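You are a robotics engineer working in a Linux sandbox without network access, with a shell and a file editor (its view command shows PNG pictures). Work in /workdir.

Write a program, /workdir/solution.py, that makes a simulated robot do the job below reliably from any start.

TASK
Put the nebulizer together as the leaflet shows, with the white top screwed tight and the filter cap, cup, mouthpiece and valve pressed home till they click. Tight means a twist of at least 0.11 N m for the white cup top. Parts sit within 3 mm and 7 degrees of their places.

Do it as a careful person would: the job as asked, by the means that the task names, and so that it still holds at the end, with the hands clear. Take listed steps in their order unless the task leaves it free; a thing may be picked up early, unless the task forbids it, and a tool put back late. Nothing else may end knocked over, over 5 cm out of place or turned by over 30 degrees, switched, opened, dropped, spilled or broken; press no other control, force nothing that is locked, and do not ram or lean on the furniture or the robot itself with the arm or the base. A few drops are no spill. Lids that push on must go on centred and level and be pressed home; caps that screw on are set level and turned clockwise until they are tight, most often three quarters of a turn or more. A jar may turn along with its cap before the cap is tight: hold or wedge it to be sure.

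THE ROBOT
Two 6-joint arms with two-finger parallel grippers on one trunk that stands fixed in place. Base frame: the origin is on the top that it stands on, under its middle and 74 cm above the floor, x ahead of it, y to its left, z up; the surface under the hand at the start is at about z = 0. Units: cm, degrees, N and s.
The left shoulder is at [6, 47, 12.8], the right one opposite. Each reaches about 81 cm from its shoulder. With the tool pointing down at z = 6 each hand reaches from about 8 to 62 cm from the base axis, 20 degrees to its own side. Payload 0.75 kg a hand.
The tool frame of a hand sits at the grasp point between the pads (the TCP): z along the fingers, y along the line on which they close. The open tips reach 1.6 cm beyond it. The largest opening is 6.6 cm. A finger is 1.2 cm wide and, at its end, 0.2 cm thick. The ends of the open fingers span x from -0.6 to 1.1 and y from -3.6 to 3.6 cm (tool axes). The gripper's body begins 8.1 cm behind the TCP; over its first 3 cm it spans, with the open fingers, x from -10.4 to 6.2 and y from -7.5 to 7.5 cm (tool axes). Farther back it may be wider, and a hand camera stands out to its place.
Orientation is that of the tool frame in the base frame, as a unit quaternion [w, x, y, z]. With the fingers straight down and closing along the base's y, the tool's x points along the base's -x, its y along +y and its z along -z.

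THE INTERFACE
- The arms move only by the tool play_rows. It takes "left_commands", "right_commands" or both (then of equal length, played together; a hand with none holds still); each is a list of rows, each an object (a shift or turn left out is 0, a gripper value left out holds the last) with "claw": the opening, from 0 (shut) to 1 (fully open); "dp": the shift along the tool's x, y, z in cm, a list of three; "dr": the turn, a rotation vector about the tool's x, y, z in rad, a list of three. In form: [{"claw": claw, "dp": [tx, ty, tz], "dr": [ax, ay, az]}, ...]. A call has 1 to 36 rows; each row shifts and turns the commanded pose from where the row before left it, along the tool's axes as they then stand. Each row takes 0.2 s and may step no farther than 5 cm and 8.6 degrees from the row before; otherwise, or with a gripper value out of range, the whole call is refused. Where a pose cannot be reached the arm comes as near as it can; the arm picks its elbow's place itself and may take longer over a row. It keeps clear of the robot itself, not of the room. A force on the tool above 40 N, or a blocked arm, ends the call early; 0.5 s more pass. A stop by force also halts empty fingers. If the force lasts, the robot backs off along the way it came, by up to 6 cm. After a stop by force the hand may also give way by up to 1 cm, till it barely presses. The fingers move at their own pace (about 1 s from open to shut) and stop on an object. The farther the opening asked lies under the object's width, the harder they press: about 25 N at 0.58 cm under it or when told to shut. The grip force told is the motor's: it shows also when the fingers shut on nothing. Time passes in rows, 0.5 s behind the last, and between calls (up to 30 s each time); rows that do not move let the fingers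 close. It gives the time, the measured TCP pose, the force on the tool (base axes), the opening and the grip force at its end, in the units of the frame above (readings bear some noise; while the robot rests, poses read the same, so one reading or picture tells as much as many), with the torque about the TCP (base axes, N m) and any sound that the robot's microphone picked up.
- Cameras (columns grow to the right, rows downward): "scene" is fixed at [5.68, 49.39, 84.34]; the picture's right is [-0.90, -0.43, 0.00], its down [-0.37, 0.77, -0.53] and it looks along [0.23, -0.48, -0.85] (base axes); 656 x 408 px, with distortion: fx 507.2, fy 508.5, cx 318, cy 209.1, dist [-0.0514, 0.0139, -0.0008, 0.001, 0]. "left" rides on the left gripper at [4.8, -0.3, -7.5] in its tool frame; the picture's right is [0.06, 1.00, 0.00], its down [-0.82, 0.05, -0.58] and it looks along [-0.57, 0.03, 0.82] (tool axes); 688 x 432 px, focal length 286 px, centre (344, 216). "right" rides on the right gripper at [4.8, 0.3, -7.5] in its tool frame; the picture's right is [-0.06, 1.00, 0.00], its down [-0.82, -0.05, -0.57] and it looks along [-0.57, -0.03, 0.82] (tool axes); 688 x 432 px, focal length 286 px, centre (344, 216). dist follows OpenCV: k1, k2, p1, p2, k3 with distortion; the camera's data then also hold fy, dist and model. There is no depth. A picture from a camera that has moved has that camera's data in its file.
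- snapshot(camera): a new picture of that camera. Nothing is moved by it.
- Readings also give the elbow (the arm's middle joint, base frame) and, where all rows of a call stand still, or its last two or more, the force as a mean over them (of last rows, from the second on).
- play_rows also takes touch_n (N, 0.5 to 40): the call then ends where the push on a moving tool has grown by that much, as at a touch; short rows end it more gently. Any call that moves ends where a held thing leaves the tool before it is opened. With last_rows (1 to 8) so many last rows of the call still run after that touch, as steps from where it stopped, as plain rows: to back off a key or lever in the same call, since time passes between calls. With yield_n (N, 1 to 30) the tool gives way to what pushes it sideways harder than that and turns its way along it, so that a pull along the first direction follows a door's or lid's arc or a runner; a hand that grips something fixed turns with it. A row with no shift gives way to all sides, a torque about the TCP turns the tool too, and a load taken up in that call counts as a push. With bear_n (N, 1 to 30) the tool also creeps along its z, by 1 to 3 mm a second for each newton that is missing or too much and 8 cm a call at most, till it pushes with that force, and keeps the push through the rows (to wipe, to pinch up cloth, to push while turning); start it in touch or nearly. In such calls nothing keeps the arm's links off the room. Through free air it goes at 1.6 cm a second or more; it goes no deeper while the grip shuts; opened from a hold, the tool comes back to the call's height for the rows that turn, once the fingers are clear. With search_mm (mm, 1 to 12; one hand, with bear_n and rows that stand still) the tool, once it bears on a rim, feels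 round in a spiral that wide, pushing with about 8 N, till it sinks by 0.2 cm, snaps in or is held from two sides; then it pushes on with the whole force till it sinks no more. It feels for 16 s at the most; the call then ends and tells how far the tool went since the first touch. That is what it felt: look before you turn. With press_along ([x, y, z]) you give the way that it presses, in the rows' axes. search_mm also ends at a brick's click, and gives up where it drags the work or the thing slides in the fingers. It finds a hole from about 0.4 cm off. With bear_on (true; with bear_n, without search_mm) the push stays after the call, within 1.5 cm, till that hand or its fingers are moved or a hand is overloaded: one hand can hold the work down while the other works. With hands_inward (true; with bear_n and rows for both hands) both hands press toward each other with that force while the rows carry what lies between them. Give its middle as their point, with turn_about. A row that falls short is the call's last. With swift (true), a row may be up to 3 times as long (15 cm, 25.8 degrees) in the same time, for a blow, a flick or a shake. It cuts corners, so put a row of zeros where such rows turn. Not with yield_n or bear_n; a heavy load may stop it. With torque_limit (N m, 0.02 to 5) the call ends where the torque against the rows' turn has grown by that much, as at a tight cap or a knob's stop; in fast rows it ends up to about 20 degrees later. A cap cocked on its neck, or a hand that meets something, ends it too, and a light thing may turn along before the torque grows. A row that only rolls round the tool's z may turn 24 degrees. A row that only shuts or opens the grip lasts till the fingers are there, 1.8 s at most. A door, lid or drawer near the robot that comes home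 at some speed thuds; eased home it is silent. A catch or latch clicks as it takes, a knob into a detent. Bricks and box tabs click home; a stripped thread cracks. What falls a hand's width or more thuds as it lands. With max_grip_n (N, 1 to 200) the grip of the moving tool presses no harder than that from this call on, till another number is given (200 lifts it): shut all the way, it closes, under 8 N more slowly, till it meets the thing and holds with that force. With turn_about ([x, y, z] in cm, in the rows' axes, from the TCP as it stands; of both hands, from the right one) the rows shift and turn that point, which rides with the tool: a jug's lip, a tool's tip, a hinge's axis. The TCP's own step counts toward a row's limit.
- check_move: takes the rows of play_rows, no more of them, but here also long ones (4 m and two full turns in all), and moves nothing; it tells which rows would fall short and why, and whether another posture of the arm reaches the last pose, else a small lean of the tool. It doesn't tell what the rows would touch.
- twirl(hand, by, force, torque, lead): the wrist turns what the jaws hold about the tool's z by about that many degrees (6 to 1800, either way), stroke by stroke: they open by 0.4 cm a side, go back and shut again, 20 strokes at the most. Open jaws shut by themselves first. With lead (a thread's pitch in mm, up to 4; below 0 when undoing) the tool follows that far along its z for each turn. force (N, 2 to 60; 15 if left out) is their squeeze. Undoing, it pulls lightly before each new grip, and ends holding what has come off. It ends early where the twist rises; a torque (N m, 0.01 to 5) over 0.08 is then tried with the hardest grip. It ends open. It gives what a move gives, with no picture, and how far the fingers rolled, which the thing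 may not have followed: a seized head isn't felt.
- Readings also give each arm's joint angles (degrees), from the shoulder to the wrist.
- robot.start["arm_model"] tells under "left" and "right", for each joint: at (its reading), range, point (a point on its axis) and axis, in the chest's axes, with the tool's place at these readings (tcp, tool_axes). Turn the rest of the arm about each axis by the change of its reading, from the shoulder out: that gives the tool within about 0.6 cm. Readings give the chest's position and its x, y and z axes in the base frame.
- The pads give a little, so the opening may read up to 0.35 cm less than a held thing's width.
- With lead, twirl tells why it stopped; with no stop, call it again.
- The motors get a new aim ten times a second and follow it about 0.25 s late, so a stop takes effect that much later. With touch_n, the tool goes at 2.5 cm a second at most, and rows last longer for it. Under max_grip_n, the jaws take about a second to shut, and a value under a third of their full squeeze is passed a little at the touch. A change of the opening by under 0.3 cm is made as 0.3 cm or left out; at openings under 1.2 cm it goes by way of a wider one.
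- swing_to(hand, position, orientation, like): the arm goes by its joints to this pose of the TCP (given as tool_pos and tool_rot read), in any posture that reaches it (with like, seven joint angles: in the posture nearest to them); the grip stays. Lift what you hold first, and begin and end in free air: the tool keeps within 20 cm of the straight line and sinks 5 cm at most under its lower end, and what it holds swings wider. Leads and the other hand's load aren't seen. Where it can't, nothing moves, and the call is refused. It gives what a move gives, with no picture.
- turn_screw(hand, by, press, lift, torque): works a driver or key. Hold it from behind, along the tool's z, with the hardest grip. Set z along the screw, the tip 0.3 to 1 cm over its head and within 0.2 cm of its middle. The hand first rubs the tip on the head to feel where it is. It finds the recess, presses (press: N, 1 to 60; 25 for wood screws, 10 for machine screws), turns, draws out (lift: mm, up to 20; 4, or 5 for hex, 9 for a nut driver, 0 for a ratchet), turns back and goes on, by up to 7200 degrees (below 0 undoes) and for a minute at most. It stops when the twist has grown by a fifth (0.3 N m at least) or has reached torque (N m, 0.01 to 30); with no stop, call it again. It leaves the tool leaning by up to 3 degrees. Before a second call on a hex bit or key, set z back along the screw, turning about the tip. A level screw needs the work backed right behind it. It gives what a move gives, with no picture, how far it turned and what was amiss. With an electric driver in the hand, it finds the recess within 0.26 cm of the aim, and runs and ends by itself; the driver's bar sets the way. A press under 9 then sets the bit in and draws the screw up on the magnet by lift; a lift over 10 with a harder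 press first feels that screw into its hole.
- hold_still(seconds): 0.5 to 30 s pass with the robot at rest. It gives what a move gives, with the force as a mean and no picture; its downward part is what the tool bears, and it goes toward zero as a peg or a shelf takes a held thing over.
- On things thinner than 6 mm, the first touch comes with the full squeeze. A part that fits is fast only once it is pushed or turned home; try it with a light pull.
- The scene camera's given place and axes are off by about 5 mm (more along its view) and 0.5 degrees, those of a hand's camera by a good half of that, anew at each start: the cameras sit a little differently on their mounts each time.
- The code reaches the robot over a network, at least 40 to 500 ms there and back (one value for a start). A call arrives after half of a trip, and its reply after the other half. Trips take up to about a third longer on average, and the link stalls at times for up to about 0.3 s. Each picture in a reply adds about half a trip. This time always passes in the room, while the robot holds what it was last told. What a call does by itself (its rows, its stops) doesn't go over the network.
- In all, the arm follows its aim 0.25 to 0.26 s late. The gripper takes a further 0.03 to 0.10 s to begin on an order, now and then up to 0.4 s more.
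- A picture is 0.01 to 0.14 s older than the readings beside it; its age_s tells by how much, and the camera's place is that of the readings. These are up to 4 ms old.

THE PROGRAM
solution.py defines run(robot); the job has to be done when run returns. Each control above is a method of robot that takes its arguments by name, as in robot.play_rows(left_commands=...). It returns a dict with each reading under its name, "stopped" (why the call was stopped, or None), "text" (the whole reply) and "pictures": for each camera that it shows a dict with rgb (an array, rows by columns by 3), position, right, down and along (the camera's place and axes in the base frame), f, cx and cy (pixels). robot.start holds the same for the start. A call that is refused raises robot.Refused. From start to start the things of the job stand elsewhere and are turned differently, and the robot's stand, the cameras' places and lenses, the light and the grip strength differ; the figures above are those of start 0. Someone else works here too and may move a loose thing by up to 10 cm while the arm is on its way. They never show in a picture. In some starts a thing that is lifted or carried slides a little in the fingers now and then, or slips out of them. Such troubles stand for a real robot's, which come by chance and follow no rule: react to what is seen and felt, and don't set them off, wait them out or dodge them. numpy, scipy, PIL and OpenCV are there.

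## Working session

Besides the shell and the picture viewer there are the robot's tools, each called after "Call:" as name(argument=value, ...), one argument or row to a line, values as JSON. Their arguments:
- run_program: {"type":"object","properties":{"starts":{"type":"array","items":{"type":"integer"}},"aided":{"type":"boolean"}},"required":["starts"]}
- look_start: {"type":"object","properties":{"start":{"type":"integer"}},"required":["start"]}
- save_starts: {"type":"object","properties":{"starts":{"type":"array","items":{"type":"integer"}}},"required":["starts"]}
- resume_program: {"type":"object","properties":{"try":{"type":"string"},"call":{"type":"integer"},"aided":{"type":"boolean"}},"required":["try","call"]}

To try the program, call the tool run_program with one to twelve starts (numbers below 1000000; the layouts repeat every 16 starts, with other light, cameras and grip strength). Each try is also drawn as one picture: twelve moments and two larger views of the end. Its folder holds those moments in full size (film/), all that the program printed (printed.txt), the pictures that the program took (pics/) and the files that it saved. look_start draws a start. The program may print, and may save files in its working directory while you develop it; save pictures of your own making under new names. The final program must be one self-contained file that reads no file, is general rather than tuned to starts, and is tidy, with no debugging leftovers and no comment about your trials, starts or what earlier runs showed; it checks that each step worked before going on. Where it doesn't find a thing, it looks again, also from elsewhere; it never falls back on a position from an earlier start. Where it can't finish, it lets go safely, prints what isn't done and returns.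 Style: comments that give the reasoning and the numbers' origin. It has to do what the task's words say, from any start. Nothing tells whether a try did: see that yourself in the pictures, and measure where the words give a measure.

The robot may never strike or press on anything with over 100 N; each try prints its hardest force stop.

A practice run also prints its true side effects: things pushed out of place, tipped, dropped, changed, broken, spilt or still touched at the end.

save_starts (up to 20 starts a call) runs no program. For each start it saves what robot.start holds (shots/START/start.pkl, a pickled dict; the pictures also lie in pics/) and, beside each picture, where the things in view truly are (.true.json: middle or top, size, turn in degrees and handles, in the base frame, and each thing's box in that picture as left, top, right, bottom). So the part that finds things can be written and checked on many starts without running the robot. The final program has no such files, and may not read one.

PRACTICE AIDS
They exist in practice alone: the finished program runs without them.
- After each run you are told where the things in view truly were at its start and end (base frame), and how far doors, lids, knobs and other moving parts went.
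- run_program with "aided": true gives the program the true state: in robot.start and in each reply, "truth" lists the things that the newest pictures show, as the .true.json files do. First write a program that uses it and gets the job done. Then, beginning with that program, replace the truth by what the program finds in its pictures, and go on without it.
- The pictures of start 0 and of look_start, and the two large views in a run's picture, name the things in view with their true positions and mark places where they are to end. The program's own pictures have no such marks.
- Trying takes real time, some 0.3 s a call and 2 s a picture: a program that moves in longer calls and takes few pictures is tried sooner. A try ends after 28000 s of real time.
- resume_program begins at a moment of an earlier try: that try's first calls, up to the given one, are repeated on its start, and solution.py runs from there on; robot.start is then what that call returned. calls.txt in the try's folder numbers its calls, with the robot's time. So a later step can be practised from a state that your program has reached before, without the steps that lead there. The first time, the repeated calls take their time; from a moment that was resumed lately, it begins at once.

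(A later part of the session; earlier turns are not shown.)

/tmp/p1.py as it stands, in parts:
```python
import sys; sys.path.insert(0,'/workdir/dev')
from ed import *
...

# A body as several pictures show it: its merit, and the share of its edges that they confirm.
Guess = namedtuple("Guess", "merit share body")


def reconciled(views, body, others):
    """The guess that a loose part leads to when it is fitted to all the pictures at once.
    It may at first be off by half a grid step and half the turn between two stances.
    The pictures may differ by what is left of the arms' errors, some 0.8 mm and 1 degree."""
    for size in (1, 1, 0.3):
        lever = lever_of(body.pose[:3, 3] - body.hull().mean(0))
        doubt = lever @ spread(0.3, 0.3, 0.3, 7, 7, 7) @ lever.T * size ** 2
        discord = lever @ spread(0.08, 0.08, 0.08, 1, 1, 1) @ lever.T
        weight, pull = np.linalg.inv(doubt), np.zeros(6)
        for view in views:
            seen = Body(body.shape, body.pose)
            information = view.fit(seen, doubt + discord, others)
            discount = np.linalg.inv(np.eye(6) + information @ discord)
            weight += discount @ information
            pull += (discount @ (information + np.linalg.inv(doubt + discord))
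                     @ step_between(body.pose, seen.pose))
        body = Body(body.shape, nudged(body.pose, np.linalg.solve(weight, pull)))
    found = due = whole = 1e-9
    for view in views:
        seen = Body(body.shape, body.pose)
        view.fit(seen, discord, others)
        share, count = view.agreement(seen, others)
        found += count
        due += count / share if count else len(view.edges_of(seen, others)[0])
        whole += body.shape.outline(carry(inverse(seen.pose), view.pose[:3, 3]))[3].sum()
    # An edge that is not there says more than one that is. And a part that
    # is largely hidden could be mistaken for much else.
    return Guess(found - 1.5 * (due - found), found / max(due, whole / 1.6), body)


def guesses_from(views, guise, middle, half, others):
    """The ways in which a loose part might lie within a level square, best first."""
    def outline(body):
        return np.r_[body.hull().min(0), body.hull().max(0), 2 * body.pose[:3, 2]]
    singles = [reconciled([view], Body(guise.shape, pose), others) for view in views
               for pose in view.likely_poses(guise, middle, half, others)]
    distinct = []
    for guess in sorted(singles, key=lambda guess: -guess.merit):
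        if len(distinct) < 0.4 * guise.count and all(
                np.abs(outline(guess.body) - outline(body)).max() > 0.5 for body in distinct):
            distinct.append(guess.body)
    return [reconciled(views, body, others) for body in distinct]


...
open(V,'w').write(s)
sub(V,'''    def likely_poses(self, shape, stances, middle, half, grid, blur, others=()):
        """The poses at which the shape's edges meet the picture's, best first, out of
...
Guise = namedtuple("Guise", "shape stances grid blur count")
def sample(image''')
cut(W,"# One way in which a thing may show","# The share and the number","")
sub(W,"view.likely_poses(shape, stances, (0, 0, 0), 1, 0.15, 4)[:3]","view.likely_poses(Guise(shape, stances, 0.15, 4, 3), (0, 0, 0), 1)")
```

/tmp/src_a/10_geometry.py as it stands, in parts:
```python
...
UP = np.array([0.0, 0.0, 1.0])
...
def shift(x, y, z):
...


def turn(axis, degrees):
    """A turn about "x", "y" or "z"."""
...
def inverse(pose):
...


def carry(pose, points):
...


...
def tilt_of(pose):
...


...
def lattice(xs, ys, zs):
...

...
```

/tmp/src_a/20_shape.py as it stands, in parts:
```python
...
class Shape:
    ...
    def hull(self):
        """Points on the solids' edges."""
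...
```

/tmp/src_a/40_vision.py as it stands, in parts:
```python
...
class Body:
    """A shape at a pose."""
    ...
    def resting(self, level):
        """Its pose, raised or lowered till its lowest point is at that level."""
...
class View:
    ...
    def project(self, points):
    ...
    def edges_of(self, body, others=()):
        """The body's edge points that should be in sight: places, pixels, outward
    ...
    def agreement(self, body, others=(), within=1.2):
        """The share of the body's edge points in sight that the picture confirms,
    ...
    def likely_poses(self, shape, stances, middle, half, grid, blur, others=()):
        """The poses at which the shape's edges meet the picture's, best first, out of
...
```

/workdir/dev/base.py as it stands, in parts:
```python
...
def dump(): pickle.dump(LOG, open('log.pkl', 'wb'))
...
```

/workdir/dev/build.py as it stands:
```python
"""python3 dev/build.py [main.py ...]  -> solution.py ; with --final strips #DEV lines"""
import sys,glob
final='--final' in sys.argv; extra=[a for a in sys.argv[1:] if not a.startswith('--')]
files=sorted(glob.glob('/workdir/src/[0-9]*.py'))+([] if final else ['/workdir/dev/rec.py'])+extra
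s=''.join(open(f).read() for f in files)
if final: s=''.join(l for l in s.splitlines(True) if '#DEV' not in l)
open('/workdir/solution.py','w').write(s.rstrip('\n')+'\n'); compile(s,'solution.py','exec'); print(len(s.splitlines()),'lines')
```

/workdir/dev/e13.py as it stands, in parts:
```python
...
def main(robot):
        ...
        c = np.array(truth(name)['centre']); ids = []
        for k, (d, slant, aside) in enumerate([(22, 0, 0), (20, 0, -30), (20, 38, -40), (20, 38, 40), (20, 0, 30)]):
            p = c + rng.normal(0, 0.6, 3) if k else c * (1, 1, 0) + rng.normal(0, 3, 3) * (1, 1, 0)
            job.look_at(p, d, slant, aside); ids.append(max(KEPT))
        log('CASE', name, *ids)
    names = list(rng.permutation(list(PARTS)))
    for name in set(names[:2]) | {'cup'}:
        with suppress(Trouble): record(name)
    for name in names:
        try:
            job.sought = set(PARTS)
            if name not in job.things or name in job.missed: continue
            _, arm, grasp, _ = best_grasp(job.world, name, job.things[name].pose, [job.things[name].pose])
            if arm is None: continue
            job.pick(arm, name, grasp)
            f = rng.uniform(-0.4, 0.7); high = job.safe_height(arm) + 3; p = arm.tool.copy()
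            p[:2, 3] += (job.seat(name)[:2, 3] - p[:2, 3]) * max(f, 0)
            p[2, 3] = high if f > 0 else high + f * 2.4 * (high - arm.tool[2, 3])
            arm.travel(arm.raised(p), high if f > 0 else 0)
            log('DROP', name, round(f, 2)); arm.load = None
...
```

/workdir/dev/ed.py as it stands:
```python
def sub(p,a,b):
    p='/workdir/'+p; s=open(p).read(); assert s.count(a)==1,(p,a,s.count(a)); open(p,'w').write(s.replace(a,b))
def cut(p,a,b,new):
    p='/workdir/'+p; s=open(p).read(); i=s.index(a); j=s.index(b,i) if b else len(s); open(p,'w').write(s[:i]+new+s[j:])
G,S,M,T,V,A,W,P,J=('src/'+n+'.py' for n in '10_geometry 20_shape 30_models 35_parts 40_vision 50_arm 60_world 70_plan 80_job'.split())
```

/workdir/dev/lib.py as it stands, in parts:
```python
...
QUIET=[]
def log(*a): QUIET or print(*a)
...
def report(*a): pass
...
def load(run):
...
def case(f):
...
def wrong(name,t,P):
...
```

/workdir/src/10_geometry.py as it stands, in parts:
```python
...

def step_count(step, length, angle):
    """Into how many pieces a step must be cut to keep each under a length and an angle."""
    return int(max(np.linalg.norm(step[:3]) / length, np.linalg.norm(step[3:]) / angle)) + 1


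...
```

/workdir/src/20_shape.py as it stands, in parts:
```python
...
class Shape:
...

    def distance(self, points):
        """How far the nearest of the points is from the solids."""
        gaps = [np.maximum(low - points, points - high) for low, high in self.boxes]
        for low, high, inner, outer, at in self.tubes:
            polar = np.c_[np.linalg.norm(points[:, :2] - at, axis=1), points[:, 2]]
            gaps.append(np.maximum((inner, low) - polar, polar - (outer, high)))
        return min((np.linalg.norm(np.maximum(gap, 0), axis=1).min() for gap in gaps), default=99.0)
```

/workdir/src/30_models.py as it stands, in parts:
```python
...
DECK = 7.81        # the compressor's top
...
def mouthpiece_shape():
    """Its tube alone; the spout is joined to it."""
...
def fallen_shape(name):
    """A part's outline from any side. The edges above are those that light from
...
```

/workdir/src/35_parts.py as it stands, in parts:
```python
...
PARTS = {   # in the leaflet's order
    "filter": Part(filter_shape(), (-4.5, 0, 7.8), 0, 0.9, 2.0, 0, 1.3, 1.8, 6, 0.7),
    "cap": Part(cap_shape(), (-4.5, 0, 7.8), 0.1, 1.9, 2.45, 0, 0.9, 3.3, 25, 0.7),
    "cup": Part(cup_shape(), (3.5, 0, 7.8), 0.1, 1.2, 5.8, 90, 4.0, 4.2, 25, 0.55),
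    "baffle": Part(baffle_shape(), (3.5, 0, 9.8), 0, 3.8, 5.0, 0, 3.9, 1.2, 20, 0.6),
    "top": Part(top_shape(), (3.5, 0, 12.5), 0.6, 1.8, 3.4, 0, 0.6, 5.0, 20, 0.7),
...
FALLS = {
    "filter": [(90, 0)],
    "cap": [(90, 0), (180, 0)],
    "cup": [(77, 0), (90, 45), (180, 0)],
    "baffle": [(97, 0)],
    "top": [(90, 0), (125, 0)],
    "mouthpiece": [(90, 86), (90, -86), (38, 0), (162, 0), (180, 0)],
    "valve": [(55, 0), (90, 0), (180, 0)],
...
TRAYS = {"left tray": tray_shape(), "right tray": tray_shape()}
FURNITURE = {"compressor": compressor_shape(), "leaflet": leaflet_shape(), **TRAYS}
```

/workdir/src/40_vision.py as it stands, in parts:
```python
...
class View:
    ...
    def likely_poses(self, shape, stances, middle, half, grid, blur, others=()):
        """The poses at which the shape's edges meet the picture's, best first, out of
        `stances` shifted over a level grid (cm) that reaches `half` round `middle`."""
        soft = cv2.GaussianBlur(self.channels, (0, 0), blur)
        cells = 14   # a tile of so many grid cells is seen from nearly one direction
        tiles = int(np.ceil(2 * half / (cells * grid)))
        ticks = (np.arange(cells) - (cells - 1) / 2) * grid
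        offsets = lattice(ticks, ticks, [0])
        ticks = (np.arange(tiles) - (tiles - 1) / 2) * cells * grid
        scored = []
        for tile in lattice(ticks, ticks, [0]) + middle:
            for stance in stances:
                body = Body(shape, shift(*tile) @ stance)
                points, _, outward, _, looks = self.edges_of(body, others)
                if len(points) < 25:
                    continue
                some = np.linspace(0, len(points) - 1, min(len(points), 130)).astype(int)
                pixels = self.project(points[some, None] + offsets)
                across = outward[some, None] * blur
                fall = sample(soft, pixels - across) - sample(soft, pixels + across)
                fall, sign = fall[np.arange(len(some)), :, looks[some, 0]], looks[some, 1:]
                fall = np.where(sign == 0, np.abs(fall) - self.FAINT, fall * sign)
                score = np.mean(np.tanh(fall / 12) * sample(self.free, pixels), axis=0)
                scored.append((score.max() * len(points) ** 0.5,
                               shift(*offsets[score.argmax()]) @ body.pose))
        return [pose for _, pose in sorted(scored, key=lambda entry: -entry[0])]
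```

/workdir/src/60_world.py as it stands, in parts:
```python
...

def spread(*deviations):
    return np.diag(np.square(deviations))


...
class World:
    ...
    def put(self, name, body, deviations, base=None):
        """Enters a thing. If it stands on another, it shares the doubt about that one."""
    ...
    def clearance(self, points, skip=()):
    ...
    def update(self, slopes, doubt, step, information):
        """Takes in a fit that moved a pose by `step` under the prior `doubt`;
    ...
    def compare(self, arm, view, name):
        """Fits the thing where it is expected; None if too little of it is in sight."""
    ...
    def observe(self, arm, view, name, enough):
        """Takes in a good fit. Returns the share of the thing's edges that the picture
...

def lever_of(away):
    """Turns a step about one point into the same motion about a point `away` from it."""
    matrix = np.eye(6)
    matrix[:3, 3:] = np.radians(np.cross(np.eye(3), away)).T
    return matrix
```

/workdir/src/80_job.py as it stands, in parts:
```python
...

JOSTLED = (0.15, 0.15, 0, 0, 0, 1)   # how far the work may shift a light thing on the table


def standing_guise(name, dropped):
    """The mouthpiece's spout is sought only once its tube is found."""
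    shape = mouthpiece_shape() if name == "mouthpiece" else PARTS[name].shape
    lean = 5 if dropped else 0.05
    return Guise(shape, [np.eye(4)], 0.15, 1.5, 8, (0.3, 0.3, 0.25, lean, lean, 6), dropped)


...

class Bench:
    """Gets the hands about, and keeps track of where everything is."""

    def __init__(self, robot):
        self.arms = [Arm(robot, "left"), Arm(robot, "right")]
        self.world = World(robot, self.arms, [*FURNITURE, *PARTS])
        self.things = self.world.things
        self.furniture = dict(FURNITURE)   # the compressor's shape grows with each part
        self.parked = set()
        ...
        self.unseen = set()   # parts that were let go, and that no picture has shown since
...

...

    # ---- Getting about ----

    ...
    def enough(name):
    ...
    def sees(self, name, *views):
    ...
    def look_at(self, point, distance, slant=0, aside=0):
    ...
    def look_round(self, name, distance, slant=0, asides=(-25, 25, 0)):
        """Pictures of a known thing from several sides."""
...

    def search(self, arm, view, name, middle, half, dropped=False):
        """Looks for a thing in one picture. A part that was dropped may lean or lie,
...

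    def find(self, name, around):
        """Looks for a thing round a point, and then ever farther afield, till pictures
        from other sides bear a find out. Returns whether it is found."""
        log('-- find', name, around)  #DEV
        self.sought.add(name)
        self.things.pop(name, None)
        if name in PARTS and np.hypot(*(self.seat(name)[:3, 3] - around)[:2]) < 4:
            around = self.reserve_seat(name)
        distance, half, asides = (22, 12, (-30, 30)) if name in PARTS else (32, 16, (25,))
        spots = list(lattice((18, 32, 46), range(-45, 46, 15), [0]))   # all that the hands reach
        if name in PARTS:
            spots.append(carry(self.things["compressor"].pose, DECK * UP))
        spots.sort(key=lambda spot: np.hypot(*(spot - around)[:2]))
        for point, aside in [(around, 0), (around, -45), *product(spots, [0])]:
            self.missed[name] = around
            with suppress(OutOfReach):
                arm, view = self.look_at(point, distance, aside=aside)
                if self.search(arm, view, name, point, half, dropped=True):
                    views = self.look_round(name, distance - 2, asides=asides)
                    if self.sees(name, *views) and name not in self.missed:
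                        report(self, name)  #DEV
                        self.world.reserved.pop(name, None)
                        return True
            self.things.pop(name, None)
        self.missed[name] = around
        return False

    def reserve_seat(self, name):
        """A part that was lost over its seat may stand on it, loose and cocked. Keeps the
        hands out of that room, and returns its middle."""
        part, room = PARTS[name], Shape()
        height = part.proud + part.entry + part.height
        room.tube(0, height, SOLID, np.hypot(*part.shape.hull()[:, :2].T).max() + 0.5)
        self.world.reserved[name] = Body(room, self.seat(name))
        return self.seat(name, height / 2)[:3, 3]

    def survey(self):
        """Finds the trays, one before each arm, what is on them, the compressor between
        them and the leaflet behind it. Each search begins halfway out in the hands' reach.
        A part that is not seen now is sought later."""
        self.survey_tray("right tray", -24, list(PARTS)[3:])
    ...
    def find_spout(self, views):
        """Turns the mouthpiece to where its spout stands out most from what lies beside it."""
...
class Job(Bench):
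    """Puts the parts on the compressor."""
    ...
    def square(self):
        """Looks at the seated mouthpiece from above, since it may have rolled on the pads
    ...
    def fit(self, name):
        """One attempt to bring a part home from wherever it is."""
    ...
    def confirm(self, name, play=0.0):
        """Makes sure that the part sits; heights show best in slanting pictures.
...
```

```bash
cd /workdir && sed -i 's#open(V)#open("/workdir/"+V)#; s#open(V,#open("/workdir/"+V,#' /tmp/p1.py && python3 /tmp/p1.py && cat > /tmp/p2.py <<'EOF'
import sys; sys.path.insert(0,'/workdir/dev')
from ed import *
cut(V,"    def likely_poses(","                body = Body(shape, shift(*tile)",'''    def likely_poses(self, guise, squares, others=()):
        """The poses at which a shape's edges best meet the picture's, out of its stances
        shifted over level squares. Each of these is given by its middle and half width."""
        shape, stances, grid, blur, count = guise
        soft = cv2.GaussianBlur(self.channels, (0, 0), blur)

        def level_grid(size, spacing):
            ticks = (np.arange(size) - (size - 1) / 2) * spacing
            return lattice(ticks, ticks, [0])
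        offsets, width = level_grid(14, grid), 14 * grid   # such a tile is seen from one direction
        tiles = [middle + level_grid(np.ceil(2 * half / width), width) for middle, half in squares]
        scored = []
        for tile in np.concatenate(tiles):
            for stance in stances:
''')
sub(V,'''def guesses_from(views, guise, middle, half, others):
    """The ways in which a loose part might lie within a level square, best first."""''','''def guesses_from(views, guise, squares, others):
    """The ways in which a loose part might lie: what one picture suggests, all must bear out."""''')
sub(V,"view.likely_poses(guise, middle, half, others)]","view.likely_poses(guise, squares, others)]")
sub(W,"(0, 0, 0), 1):","[((0, 0, 0), 1)]):")
cut(W,"    def search(","def lever_of(",'''    def search(self, arm, view, name, guise, square, deviations, enough):
        """Looks in a square for a thing that stands level, and takes in the best fit.
        This also works while the arm's errors are still unknown. Returns whether it is found."""
        fits = []
        for start in view.likely_poses(guise, [square], [*self.things.values(), *view.held]):
            body = Body(guise.shape, start)
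            self.put(name, body, deviations)
            share, found, surprise, _ = self.compare(arm, view, name) or (0, 0, 0, None)
            vacant = self.clearance([body.core()], [name, *TRAYS]) > 0.6
            if share and vacant:
                guess = judged(body, [view], found, found / share)
                if guess.share >= enough:
                    fits.append((guess.merit - surprise, body))
        self.things.pop(name, None)
        if fits:
            self.put(name, max(fits, key=lambda fit: fit[0])[1], deviations)
            self.observe(arm, view, name, enough)
        log('   search', name, sorted((round(f[0]) for f in fits), reverse=True)[:4], fits and self.things[name].pose[:3, 3])  #DEV
        return bool(fits)


''')
cut(W,"def lever_of(",None,"")
sub(G,"def step_count(",'''def lever_of(away):
    """Turns a step about one point into the same motion about a point `away` from it."""
    matrix = np.eye(6)
    matrix[:3, 3:] = np.radians(np.cross(np.eye(3), away)).T
    return matrix


def spread(*deviations):
    return np.diag(np.square(deviations))


def step_count(''')
cut(W,"def spread(","# The share and the number","")
sub(V,'''    def distance(self, points):
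        return self.shape''','''    def core(self):
        return self.hull().mean(0)

    def distance(self, points):
        return self.shape''')
sub(V,"body.pose[:3, 3] - body.hull().mean(0)","body.pose[:3, 3] - body.core()")
cut(V,"    found = due = whole = 1e-9","def guesses_from",'''    found = due = 0
    for view in views:
        seen = Body(body.shape, body.pose)
        view.fit(seen, discord, others)
        share, count = view.agreement(seen, others)
        found += count
        due += count / share if count else len(view.edges_of(seen, others)[0])
    return judged(body, views, found, due)


''')
sub(V,'''# A body as several pictures show it: its merit, and the share of its edges that they confirm.
Guess = namedtuple("Guess", "merit share body")
''','''# A body that pictures seem to show: its merit, and the share of its edges that they confirm.
Guess = namedtuple("Guess", "merit share body")


def judged(body, views, found, due):
    """The guess that a body makes if `found` out of `due` edge points are confirmed.
    An edge that is not there says more than one that is. And a thing that is largely
    hidden could be mistaken for much else."""
    whole = sum(body.shape.outline(carry(inverse(body.pose), view.pose[:3, 3]))[3].sum()
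                for view in views)
    return Guess(found - 1.5 * (due - found), found / max(due, whole / 1.6), body)
''')
cut(J,"def standing_guise","class Bench",'''def standing_guise(name):
    """The mouthpiece's spout is sought only once its tube is found."""
    shape = mouthpiece_shape() if name == "mouthpiece" else PARTS[name].shape
    return Guise(shape, [np.eye(4)], 0.15, 1.5, 8)


def fallen_guise(name):
    shape, stances = fallen_shape(name), []
    for tilt, roll in FALLS[name]:
        pose = turn("x", tilt) @ turn("z", roll) @ shift(0, 0, -PARTS[name].height / 2)
        yaws = range(0, 360 if tilt < 180 else PARTS[name].period or 1, 15)
        stances += [turn("z", yaw) @ Body(shape, pose).resting(0) for yaw in yaws]
    return Guise(shape, stances, 0.3, 2.5, 30)


''')
sub(J,"JOSTLED = (0.15, 0.15, 0, 0, 0, 1)   # how far the work may shift a light thing on the table\n","JOSTLED = (0.15, 0.15, 0, 0, 0, 1)   # how far the work may shift a light thing on the table\nLOW = 0.25   # a height near enough to both the table and a tray's floor\n")
cut(J,"    def search(self, arm, view, name","    def reserve_seat(",'''    def find(self, name, around):
        """Looks for a thing round a point, and then ever farther afield, till pictures
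        from other sides bear a find out. Returns whether it is found."""
        log('-- find', name, around)  #DEV
        self.sought.add(name)
        self.things.pop(name, None)
        if name in PARTS and np.hypot(*(self.seat(name)[:3, 3] - around)[:2]) < 4:
            around = self.reserve_seat(name)
        distance, search = (22, self.search_part) if name in PARTS else (32, self.search_furniture)
        spots = list(lattice((18, 32, 46), range(-45, 46, 15), [0]))   # all that the hands reach
        if name in PARTS:
            spots.append(self.deck())
        spots.sort(key=lambda spot: np.hypot(*(spot - around)[:2]))
        for point, aside in [(around, 0), (around, -45), *product(spots, [0])]:
            self.missed[name] = around
            with suppress(OutOfReach):
                arm, view = self.look_at(point, distance, aside=aside)
                if search(arm, view, name, point):
                    report(self, name)  #DEV
                    self.world.reserved.pop(name, None)
                    return True
            self.things.pop(name, None)
        self.missed[name] = around
        return False

    def bears_out(self, name, distance, asides):
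        views = self.look_round(name, distance, asides=asides)
        return self.sees(name, *views) and name not in self.missed

    def search_furniture(self, arm, view, name, point):
        yaws = {"compressor": range(0, 360, 10),
                "leaflet": range(-126, -53, 6)}.get(name, range(0, 90, 10))
        guise = Guise(self.furniture[name], [turn("z", yaw) for yaw in yaws], 0.8, 4, 8)
        return (self.world.search(arm, view, name, guise, ((*point[:2], 0), 16),
                                  (0.8, 0.8, 0.03, 0.05, 0.05, 6), self.enough(name))
                and self.bears_out(name, 30, [25]))

    def search_part(self, arm, view, name, point):
        """A lost part may stand, lean or lie, on a tray, the table or the compressor, or part
        way on its seat. One picture tells where it is, but it takes several to tell how."""
        part, tried = PARTS[name], []
        squares = [((*point[:2], LOW), 12), (self.deck(), 8),
                   *((self.seat(name, height)[:3, 3], 1)
                     for height in np.arange(0, part.proud + part.entry + 0.2, 0.45))]
        for core in (body.core() for body in self.guesses([view], name, squares)):
            if len(tried) == 2 or any(np.linalg.norm(core - other) < 3 for other in tried):
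                continue
            tried.append(core)
            views = [view, *(self.look_at(core, 20, 38, aside)[1] for aside in (-40, 40))]
            near = [((*core[:2], middle[2]), min(half, 2)) for middle, half in squares
                    if np.all(np.abs(core - middle) < (half + 3, half + 3, 5))]
            for body in self.guesses(views, name, near)[:1]:
                self.world.put(name, body, (0.2, 0.2, 0.2, 3, 3, 3))
                if tilt_of(body.pose) < 20:
                    body.shape = part.shape
                    if name == "mouthpiece":
                        self.find_spout(views)
                if self.bears_out(name, 20, [15]):
                    return True
                del self.things[name]
        return False

    def guesses(self, views, name, squares):
        """The bodies that these pictures may show of a loose part, the likeliest first."""
        others, seat = list(self.things.values()), self.seat(name)[:3, 3]

        def vacant(core):   # on its seat or peg, a part has something inside it
            hosts = FURNITURE if np.hypot(*(core - seat)[:2]) < 1.5 else TRAYS
            return self.world.clearance([core + 0.3 * UP], [name, *hosts]) > 0.6
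        guesses = [guess for guise in (standing_guise(name), fallen_guise(name))
                   for guess in guesses_from(views, guise, squares, others)]
        log('   guesses', name, len(views), ' | '.join('%d %.2f %s t%d' % (g.merit, g.share, g.body.core().round(1), tilt_of(g.body.pose)) for g in sorted(guesses, key=lambda g: -g.merit)[:3])); self.last = guesses  #DEV
        return [guess.body for guess in sorted(guesses, key=lambda guess: -guess.merit)
                if guess.share >= self.enough(name) and vacant(guess.body.core())]

''')
sub(J,'''    # ---- Getting about ----''','''    def deck(self):
        return carry(self.things["compressor"].pose, DECK * UP)

    # ---- Getting about ----''')
sub(J,'''                for name in names:
                    if name not in self.things and not self.search(arm, view, name, middle, 8):
                        self.missed[name] = middle
''','''                for name in [name for name in names if name not in self.things]:
                    found = self.world.search(
                        arm, view, name, standing_guise(name), ((*middle[:2], LOW), 8),
                        (0.3, 0.3, 0.25, 0.05, 0.05, 6), self.enough(name))
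                    if found and name == "mouthpiece":
                        self.find_spout([view])
        self.missed.update({name: middle for name in names if name not in self.things})
''')
EOF
python3 /tmp/p2.py && python3 dev/build.py --final && python3 dev/names.py; cat > dev/mk.py <<'EOF'
"""mk.py k/n TAG [glob]: the integrated two-stage search on the cases"""
from lib import *
import time
QUIET.append(1)
k,n=map(int,sys.argv[1].split('/')); tag=sys.argv[2]; os.makedirs('/tmp/'+tag,exist_ok=True)
def bench(B):
    j=Job.__new__(Job); j.world=World(None,[],[*FURNITURE,*PARTS]); j.things=j.world.things; j.things.update(B); return j
def squares_of(j,name,point):
    part=PARTS[name]
    return [((*point[:2], LOW), 12), (j.deck(), 8), *((j.seat(name, h)[:3, 3], 1) for h in np.arange(0, part.proud + part.entry + 0.2, 0.45))]
def near_of(core,squares): return [((*core[:2], m[2]), min(h, 2)) for m, h in squares if np.all(np.abs(core - m) < (h + 3, h + 3, 5))]
if __name__=='__main__':
  for f in sorted(glob.glob('cases/'+(sys.argv[3] if len(sys.argv)>3 else '')+'*.pkl'))[k::n]:
    name,t,V,B=case(f); j=bench(B); t0=time.time()
    sq=squares_of(j,name,np.array(t['centre'])+np.random.default_rng(1).normal(0,3,3))
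    R=j.guesses([V[0]],name,sq); G1=[(g.merit,g.share,g.body.pose,g.body.core(),any(g.body is b for b in R)) for g in j.last]; t1=time.time(); G2=[]
    if R:
        R2=j.guesses([V[0],V[2],V[3]],name,near_of(R[0].core(),sq)); G2=[(g.merit,g.share,g.body.pose,g.body.core(),any(g.body is b for b in R2)) for g in j.last]
    pickle.dump((name,t,G1,G2,t1-t0,time.time()-t1),open(f'/tmp/{tag}/'+f.split('/')[-1],'wb'))
EOF
cat > dev/mr.py <<'EOF'
from lib import *
n=tot=0; T=[]
for f in sorted(glob.glob(f'/tmp/{sys.argv[1]}/*.pkl')):
    name,t,G1,G2,t1,t2=pickle.load(open(f,'rb')); T.append((t1,t2))
    ok=lambda g: wrong(name,t,g[2])[0]<(3 if name=='mouthpiece' and t['tilt']<10 else 1.3) and wrong(name,t,g[2])[1]<12
    G1.sort(key=lambda g:-g[0]); G2.sort(key=lambda g:-g[0]); here=lambda g: np.linalg.norm(g[3]-t['centre'])<3
    a=next((g for g in G1 if here(g)),None); b=next((g for g in G1 if not here(g) and g[4]),None)
    win=next((g for g in G2 if g[4]),None); good=next((g for g in G2 if ok(g)),None); bad=next((g for g in G2 if not ok(g)),None)
    y=win is not None and ok(win); n+=y; tot+=1
    d=lambda g: '       -      ' if g is None else '%4.0f %.2f t%3.0f%s'%(g[0],g[1],tilt_of(g[2]),' ' if g[4] else 'x')
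    if '-a' in sys.argv or not y or b or (bad and bad[0]>0.7*good[0]) or good[1]<PARTS[name].enough+0.1: print('%-24s %3d'%(f.split('/')[-1][:-4],t['tilt']),'Y' if y else 'n','1:',d(a),d(b),'2:',d(good),'|',d(bad))
print(n,tot,np.mean(T,0),np.max(T,0))
EOF
cd dev && export OMP_NUM_THREADS=1 OPENBLAS_NUM_THREADS=1 && (timeout 570 python3 mk.py 0/2 k1 & timeout 570 python3 mk.py 1/2 k1; wait); python3 mr.py k1
```

```text
2121 lines
undefined set()
unused {'_', 'run'}
long []
baffle_047_101_238         0 Y 1:        -          1 0.60 t 82  2:  245 0.96 t  1  |  -28 0.35 t137x
baffle_047_108_105         0 n 1:  -15 0.00 t 97x        -       2:        -       |        -      
cap_047_107_162          180 Y 1:  102 0.81 t166    73 0.81 t102  2:  398 0.88 t176  |  198 0.86 t  4 
cap_047_111_90            90 n 1:   35 0.62 t 99x        -       2:        -       |        -      
cup_047_100_35             0 Y 1:  114 0.88 t  1   121 0.90 t 30  2:  406 0.92 t  0  |  -49 0.56 t170 
cup_047_101_24             0 Y 1:  106 0.86 t 27   -10 0.57 t101  2:  355 0.89 t  0  |   78 0.66 t177 
cup_047_101_64            77 Y 1:  114 0.93 t 76    16 0.63 t 84  2:  386 0.93 t 76  |   22 0.62 t155 
cup_047_102_64             0 Y 1:  121 0.90 t 30    27 0.66 t100  2:  432 0.95 t  0  |   14 0.61 t174 
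cup_047_103_66            90 Y 1:  125 0.97 t 90    -0 0.60 t 95  2:  410 0.94 t 89  |  -21 0.58 t 93 
cup_047_104_214           90 Y 1:   97 0.83 t 92    24 0.58 t110  2:  368 0.89 t 91  |   38 0.63 t 91 
cup_047_104_24             0 Y 1:   98 0.86 t  4    72 0.78 t 72  2:  393 0.92 t  0  | -116 0.50 t144x
cup_047_105_28             0 Y 1:   90 0.87 t  1    22 0.67 t 96  2:  354 0.90 t  0  |  -17 0.58 t172 
cup_047_107_48             0 Y 1:  102 0.88 t159   -17 0.55 t 93  2:  356 0.89 t  0  |   24 0.62 t172 
43 45 [12.59 11.7 ] [18.46 17.49]
```

```bash
cd /workdir/dev && sed -i "s#    name,t,V,B=case(f); j=bench(B); t0=time.time()#    if os.path.exists(f'/tmp/{tag}/'+f.split('/')[-1]): continue\n    name,t,V,B=case(f); j=bench(B); t0=time.time()#" mk.py && export OMP_NUM_THREADS=1 OPENBLAS_NUM_THREADS=1 && (python3 mk.py 0/2 k1 & python3 mk.py 1/2 k1; wait); python3 mr.py k1 | tail -n +14
```

```text
Still running in the background as job /tmp/bash_jobs.1000/9a7f852804f1 (pid 11567).
```

```bash
cat /tmp/bash_jobs.1000/9a7f852804f1/stdout /tmp/bash_jobs.1000/9a7f852804f1/stderr
```

```text
cup_047_110_24             0 Y 1:   72 0.83 t178    86 0.63 t 48  2:  310 0.87 t  1  |   41 0.64 t172 
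cup_047_111_24             0 Y 1:  100 0.85 t  1    88 0.79 t 38  2:  352 0.88 t  1  |  -80 0.53 t171x
filter_047_101_181        90 Y 1:   53 0.91 t 87    46 0.98 t115  2:  122 0.84 t 82  |   42 0.68 t 59x
filter_047_102_206        90 Y 1:   58 0.94 t 98    26 0.77 t 14  2:  149 0.89 t 85  |  129 0.85 t 75 
filter_047_104_44          0 Y 1:   70 0.96 t  2    39 0.84 t 10  2:  189 0.90 t  2  |    4 0.61 t 93x
filter_047_104_72          0 Y 1:   72 1.00 t  6    34 0.82 t 11  2:  212 0.95 t  2  |    9 0.62 t 90x
filter_047_105_162         0 n 1:   47 0.90 t  4    60 0.96 t 62  2:        -       |   60 0.53 t 63x
filter_047_106_76          0 Y 1:   76 0.98 t  2    33 0.82 t 30  2:  213 0.94 t  2  |   -8 0.58 t 90x
filter_047_108_36          0 Y 1:   76 0.96 t  2    14 0.73 t103  2:  212 0.93 t  2  |   33 0.67 t 90x
filter_047_108_76          0 Y 1:   73 0.95 t  1    68 1.00 t 61  2:  230 0.96 t  1  |   24 0.65 t 94x
mouthpiece_047_100_157    81 Y 1:  158 0.99 t 80    34 0.69 t174  2:  440 0.98 t 81  |  261 0.87 t 83 
mouthpiece_047_101_35      0 Y 1:  112 0.91 t  2    12 0.64 t156  2:  300 0.87 t  1  |   99 0.69 t178 
mouthpiece_047_102_121    90 Y 1:  152 0.98 t 89     0 0.60 t 27  2:  429 0.97 t 89  |  292 0.94 t 90 
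mouthpiece_047_103_37      0 Y 1:   96 0.84 t160         -       2:  140 0.72 t  0  |  100 0.69 t178 
mouthpiece_047_104_157    70 Y 1:  152 0.99 t 70    22 0.68 t157  2:  425 0.97 t 70  |  326 0.93 t 70 
mouthpiece_047_105_191    90 Y 1:  146 0.97 t 90    42 0.73 t172  2:  360 0.91 t 90  |  195 0.77 t 89 
mouthpiece_047_107_27      0 Y 1:  122 0.94 t  1    42 0.75 t104  2:  252 0.83 t  1  |   16 0.61 t173 
mouthpiece_047_108_219    45 Y 1:  126 0.95 t 45    12 0.63 t165  2:  360 0.94 t 45  |  257 0.87 t136 
mouthpiece_047_110_101   162 Y 1:  126 0.92 t 18    36 0.69 t 36  2:  399 0.99 t162  |  388 0.92 t 18 
mouthpiece_047_110_45      0 Y 1:  133 0.95 t  1     2 0.60 t 18  2:  370 0.93 t  1  |  182 0.77 t176 
top_047_104_185          127 Y 1:   92 0.98 t 53         -       2:  349 0.97 t127  |  280 0.91 t 53 
top_047_106_105          127 Y 1:  128 0.98 t127    44 0.75 t126  2:  312 0.91 t127  |  -10 0.59 t 93x
valve_047_105_77         135 Y 1:   70 0.92 t123         -       2:  193 0.91 t125  |  188 0.93 t169 
100 103 [13.86 11.4 ] [30.67 17.49]
```

```bash
cd /workdir/dev && cat > /tmp/v.py <<'EOF'
import sys; sys.path.insert(0,'/workdir/dev')
from lib import *
rows=[]
for c in sys.argv[1:]:
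    name,t,V,B=case('cases/'+c+'.pkl'); row=[]
    for j in (0,2,3):
        v=V[j]; p=v.project(np.array(t['centre'])).astype(int); im=np.pad(v.rgb,((60,60),(60,60),(0,0)))[p[1]:p[1]+120,p[0]:p[0]+120]
        row.append(cv2.resize(im,None,fx=3,fy=3,interpolation=cv2.INTER_CUBIC))
    rows.append(np.hstack(row))
cv2.imwrite('/tmp/a.png',np.vstack(rows)[...,::-1])
EOF
python3 /tmp/v.py baffle_047_108_105 cap_047_111_90
```

```text
(no output)
```

View /tmp/a.png

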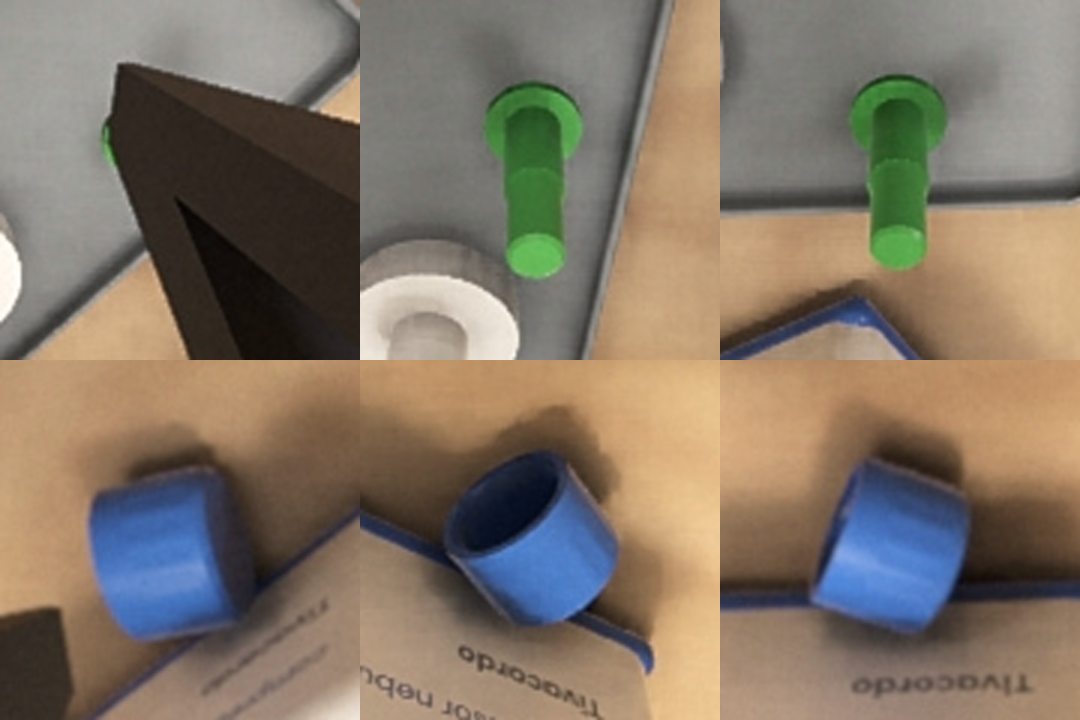

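```bash
cd /workdir/dev && cat > /tmp/p3.py <<'EOF'
import sys; sys.path.insert(0,'/workdir/dev')
from ed import *
cut(J,"        def vacant(core):","        guesses = [guess for",'''        def plausible(body):
            """It rests on something, and has nothing inside it but its own seat or peg."""
            gap = min(body.hull()[:, 2].min(), self.world.clearance(body.hull(), [name]))
            hosts = FURNITURE if np.hypot(*(body.core() - seat)[:2]) < 1.5 else TRAYS
            room = self.world.clearance([body.core() + 0.3 * UP], [name, *hosts])
            return gap < 1.5 and room > 0.6
''')
sub(J,"vacant(guess.body.core())]","plausible(guess.body)]")
EOF
python3 /tmp/p3.py; cat > mf.py <<'EOF'
"""mf.py k/n: seeks a part that is not there"""
import sys; sys.argv+=['x']
from mk import *
rng=np.random.default_rng(k)
for f in sorted(glob.glob('cases/*.pkl'))[k::n]:
    name,t,V,B=case(f)
    x=rng.choice([p for p in ('cup','mouthpiece','filter','top','cup','mouthpiece','valve','cap') if p!=name])
    if x in B: B['twin']=B.pop(x)
    j=bench(B); sq=squares_of(j,x,np.array(t['centre'])); tried=[]; out=''
    for b in j.guesses([V[0]],x,sq):
        c=b.core()
        if len(tried)==2 or any(np.linalg.norm(c-o)<3 for o in tried): continue
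        tried.append(c); R=j.guesses([V[0],V[2],V[3]],x,near_of(c,sq)); g=max(j.last,key=lambda g:(any(g.body is r for r in R),g.share),default=None)
        out+=' [%s d%.1f '%(c.round(0),np.linalg.norm(c-t['centre']))+('-' if g is None else '%d %.2f t%d %s'%(g.merit,g.share,tilt_of(g.body.pose),'FALSE' if R else ''))+']'
    print(f[6:-4],x,out,flush=True)
EOF
export OMP_NUM_THREADS=1 OPENBLAS_NUM_THREADS=1 && (timeout 570 python3 mf.py 0/4 & timeout 570 python3 mf.py 2/4; wait)
```

```text
baffle_047_103_123 valve 
baffle_047_106_191 filter  [[36.  4.  9.] d20.0 23 0.27 t10 ]
baffle_047_100_213 valve  [[ 23. -26.   1.] d5.8 285 0.98 t0 FALSE]
baffle_047_105_105 mouthpiece  [[ 39. -17.   3.] d11.8 91 0.38 t169 ]
baffle_047_109_129 cup  [[30. -3. 10.] d11.0 -133 0.47 t85 ] [[30.  0. 10.] d11.6 -144 0.37 t91 ]
cap_047_100_128 filter  [[30. 26.  1.] d9.8 137 0.89 t2 FALSE]
baffle_047_108_105 cup  [[ 36. -19.   3.] d7.0 30 0.64 t136 ]
cap_047_104_34 filter  [[42.  5.  9.] d22.0 18 0.34 t68 ] [[34.  4.  9.] d19.9 19 0.36 t100 ]
baffle_047_110_73 filter  [[42.  3.  9.] d23.1 57 0.70 t110 ] [[36.  8.  9.] d24.2 38 0.39 t10 ]
cap_047_102_178 filter  [[27. -4.  9.] d17.6 52 0.36 t29 ] [[35. -6.  9.] d20.3 55 0.47 t66 ]
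cap_047_109_34 mouthpiece  [[29. 26.  3.] d1.8 -140 0.45 t160 ]
cap_047_108_162 cup  [[35. 26.  3.] d8.7 333 0.94 t1 FALSE] [[32. 12.  3.] d10.4 7 0.60 t83 FALSE]
cup_047_100_35 top  [[32. 23.  2.] d3.4 -105 0.49 t106 ]
cap_047_111_34 cup  [[35. -3. 10.] d19.7 38 0.28 t69 ] [[33. -8. 10.] d23.9 22 0.27 t101 ]
cup_047_102_24 mouthpiece  [[36. 16.  3.] d2.2 -135 0.48 t25 ]
cup_047_104_214 top 
cup_047_101_24 mouthpiece  [[32. 22.  2.] d1.4 -110 0.50 t160 ]
cup_047_103_26 filter  [[33. 24.  1.] d2.7 -33 0.53 t94 ]
cup_047_106_26 mouthpiece  [[36. 25.  1.] d2.7 -161 0.46 t43 ]
cup_047_105_28 valve 
cup_047_109_214 valve 
cup_047_111_24 valve 
filter_047_102_206 cap 
cup_047_107_48 mouthpiece  [[30. 27.  2.] d1.8 -93 0.51 t138 ]
cup_047_110_216 cap 
filter_047_105_162 mouthpiece  [[29. 26.  3.] d4.7 -119 0.46 t97 ]
filter_047_100_24 cup 
filter_047_108_36 cap 
filter_047_110_130 cup 
filter_047_104_44 mouthpiece  [[30. 22.  3.] d7.5 -130 0.44 t33 ]
filter_047_106_76 cap 
filter_047_109_24 valve 
mouthpiece_047_102_121 cup  [[ 34. -11.   9.] d9.1 -57 0.31 t74 ] [[39. -7. 10.] d14.4 -19 0.35 t95 ]
mouthpiece_047_105_191 filter  [[38.  5.  9.] d25.8 39 0.32 t18 ] [[38. -8.  1.] d12.7 37 0.68 t92 ]
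mouthpiece_047_108_219 filter  [[ 37. -27.   1.] d13.1 69 0.65 t2 ] [[ 36. -20.   2.] d6.1 18 0.63 t2 ]
mouthpiece_047_101_35 cup  [[ 34. -26.   2.] d4.8 -70 0.53 t85 ]
top_047_100_185 mouthpiece  [[ 29. -17.   2.] d0.9 30 0.63 t147 FALSE]
top_047_103_181 filter 
mouthpiece_047_103_95 cup  [[ 28. -16.   3.] d7.6 -9 0.59 t141 ] [[22. -6. 10.] d18.1 42 0.31 t86 ]
top_047_106_37 cup  [[ 34. -19.   2.] d1.1 76 0.67 t141 FALSE]
mouthpiece_047_107_105 cup  [[ 32. -26.   3.] d4.9 -197 0.44 t70 ]
mouthpiece_047_110_45 cap 
top_047_109_185 mouthpiece  [[36. -8.  3.] d1.7 -73 0.52 t143 ] [[41. -5.  9.] d9.4 -44 0.52 t19 ]
top_047_102_35 mouthpiece  [[ 32. -24.   2.] d1.2 27 0.63 t164 FALSE] [[ 34. -21.   2.] d2.6 60 0.67 t56 FALSE]
top_047_105_133 valve 
```

```bash
cd /workdir/dev && cat > /tmp/q.py <<'EOF'
import sys; sys.path.insert(0,'/workdir/dev')
from lib import *
R=[]
for f in sorted(glob.glob('/tmp/k1/*.pkl')):
    name,t,G1,G2,t1,t2=pickle.load(open(f,'rb'))
    a=max((g[1] for g in G1 if np.linalg.norm(g[3]-t['centre'])<3),default=0); b=max(G2,key=lambda g:g[0],default=(0,0))[1]
    R.append((round(a,2),round(b,2),f[8:-4],t['tilt']))
print(*sorted(R)[:12],sep='\n'); print(); print(*sorted(R,key=lambda r:r[1])[:14],sep='\n')
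EOF
python3 /tmp/q.py; grep -n "DROP\|find\|search\|TROUBLE" ../runs/046_start263/log.txt | tail -32 | cut -c1-150 | head -14; grep -i "baffle" ../runs/046_start263/*.txt | grep -v "^../runs/046_start263/log" | cut -c1-300 | tail -4
```

```text
(np.float64(0.0), 0, 'baffle_047_108_105', 0)
(0, np.float64(0.96), 'baffle_047_101_238', 0)
(np.float64(0.62), 0, 'cap_047_111_90', 90)
(np.float64(0.81), np.float64(0.91), 'cup_047_110_216', 0)
(np.float64(0.83), np.float64(0.87), 'cup_047_110_24', 0)
(np.float64(0.83), np.float64(0.89), 'cup_047_104_214', 90)
(np.float64(0.84), np.float64(0.72), 'mouthpiece_047_103_37', 0)
(np.float64(0.84), np.float64(0.97), 'top_047_109_185', 0)
(np.float64(0.85), np.float64(0.88), 'cup_047_111_24', 0)
(np.float64(0.86), np.float64(0.86), 'cup_047_103_26', 0)
(np.float64(0.86), np.float64(0.86), 'valve_047_107_219', 90)
(np.float64(0.86), np.float64(0.88), 'cap_047_107_162', 180)

(np.float64(0.0), 0, 'baffle_047_108_105', 0)
(np.float64(0.62), 0, 'cap_047_111_90', 90)
(np.float64(0.9), np.float64(0.53), 'filter_047_105_162', 0)
(np.float64(0.84), np.float64(0.72), 'mouthpiece_047_103_37', 0)
(np.float64(0.94), np.float64(0.83), 'mouthpiece_047_107_27', 0)
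(np.float64(0.9), np.float64(0.84), 'cup_047_111_62', 90)
(np.float64(0.91), np.float64(0.84), 'filter_047_101_181', 90)
(np.float64(0.95), np.float64(0.84), 'valve_047_109_157', 54)
(np.float64(0.86), np.float64(0.86), 'cup_047_103_26', 0)
(np.float64(0.86), np.float64(0.86), 'valve_047_107_219', 90)
(np.float64(0.83), np.float64(0.87), 'cup_047_110_24', 0)
(np.float64(0.94), np.float64(0.87), 'filter_047_103_152', 0)
(np.float64(0.91), np.float64(0.87), 'mouthpiece_047_101_35', 0)
(np.float64(0.92), np.float64(0.87), 'mouthpiece_047_107_105', 90)
19:[14]    search leaflet [109, 109, 94, 42] (array([47.27, -7.89,  0.  ]), 0)
22:[17] -- find left tray [30. 24.  0.]
24:[20]    search left tray [231, 226, 199, 182] (array([30.4, 26. ,  0. ]), 0)
28:[24]    search filter [72, 71, 71, 23] (array([28.01, 30.5 ,  0.25]), 0)
29:[24]    search cap [75, 74, 73, 72] (array([26.06, 24.05,  0.25]), 0)
30:[24]    search cup [142, 101, 94, 92] (array([33.71, 24.8 ,  0.25]), 0)
235:[174] DROP baffle 0.76 [18.24  0.72 16.34]
236:[177] TROUBLE the baffle slipped out of the fingers
238:[179] -- find baffle [18.32  0.85  0.  ]
240:[183]    search baffle [] []
242:[185]    search baffle [] []
244:[189]    search baffle [] []
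246:[192]    search baffle [] []
248:[194]    search baffle [] []
../runs/046_start263/printed.txt:baffle mouthpiece
../runs/046_start263/printed.txt:baffle TROUBLE the baffle slipped out of the fingers
../runs/046_start263/printed.txt:baffle TROUBLE the baffle was not found
../runs/046_start263/printed.txt:Stopped, because the baffle was not found. Not fitted: baffle, top, mouthpiece, valve.
```

```bash
cd /workdir/dev && cat > /tmp/p4.py <<'EOF'
import sys; sys.path.insert(0,'/workdir/dev')
from ed import *
cut(J,"        guesses = [guess for guise in","    def reserve_seat",'''        guesses = [guess for guise, enough in ((standing_guise(name), self.enough(name)),
                                               (fallen_guise(name), 0.7))
                   for guess in guesses_from(views, guise, squares, others)
                   if guess.share >= enough and plausible(guess.body)]
        log('   guesses', name, len(views), ' | '.join('%d %.2f %s t%d' % (g.merit, g.share, g.body.core().round(1), tilt_of(g.body.pose)) for g in sorted(guesses, key=lambda g: -g.merit)[:3])); self.last = guesses  #DEV
        return [guess.body for guess in sorted(guesses, key=lambda guess: -guess.merit)]

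''')
sub(T,'"mouthpiece": [(90, 86), (90, -86), (38, 0), (162, 0), (180, 0)],','"mouthpiece": [(0, 0), (38, 0), (90, 86), (90, -86), (162, 0), (180, 0)],')
sub(T,'"baffle": [(97, 0)],','"baffle": [(20, 0), (97, 0), (160, 0)],   # it may lean in the cup either way up')
EOF
python3 /tmp/p4.py; sed -n 236,262p ../runs/046_start263/log.txt | cut -c1-170; cat show.py | head -30; python3 show.py 046_start263 183 185 -f
```

```text
[177] TROUBLE the baffle slipped out of the fingers
[179] == fit baffle 1
[179] -- find baffle [18.32  0.85  0.  ]
[183]    look left compr=0.86 right=1.00 top=0.98 mouth=0.95 valve=0.98
[183]    search baffle [] []
[185]    look left compr=0.87 right=1.00 top=0.98 valve=0.93
[185]    search baffle [] []
[189]    look right compr=0.88 left =0.78
[189]    search baffle [] []
[192]    look left compr=0.82 right=0.99 top=0.97 mouth=0.88 valve=1.00
[192]    search baffle [] []
[194]    look left compr=0.82 left =1.00 right=1.00 top=1.00 mouth=0.85
[194]    search baffle [] []
[197]    look right compr=0.99 left =0.98
[197]    search baffle [] []
[199]    look right compr=0.94 left =1.00 right=1.00 top=0.90 mouth=0.85 valve=1.00
[199]    search baffle [] []
[202]    look left compr=0.98 left =1.00
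[202]    search baffle [] []
[205]    look right left =1.00 right=1.00 top=0.99 mouth=0.94
[205]    search baffle [] []
[207]    look right 
[207]    search baffle [] []
[210]    look left left =0.99
[210]    search baffle [] []
[212]    look left 
[212]    search baffle [] []
"""show.py RUN idx... : overlay of believed poses; -f full, -n no overlay, -z:NAME zoom on a thing"""
from lib import *
run=sys.argv[1]; L=load(run); K=pickle.load(open(f'/workdir/runs/{run}/kept.pkl','rb'))
full='-f' in sys.argv; ids=[int(a) for a in sys.argv[2:] if a[0]!='-']; ims=[]; z=[a[3:] for a in sys.argv if a.startswith('-z:')]
for i in ids:
    v,B=scene_of(L,K,i)
    box=(184,0,504,300); zoom=1.25
    if z: c=v.project(carry(B[z[0]].pose,(0,0,1.5))); c=np.clip(c,60,(628,372)); box=(c[0]-60,c[1]-60,c[0]+60,c[1]+60); zoom=3
    for b in ([[]] if '-n' in sys.argv else [[],list(B.values())] if '-b' in sys.argv else [list(B.values())]):
        ims.append(draw(v,b,zoom=1) if full else draw(v,b,zoom=zoom,box=tuple(np.round(box))))
sheet(ims,cols=(2 if len(ims)<=4 else 3) if full else min(4,len(ims)),labels=np.repeat(ids,len(ims)//len(ids)).tolist())
```

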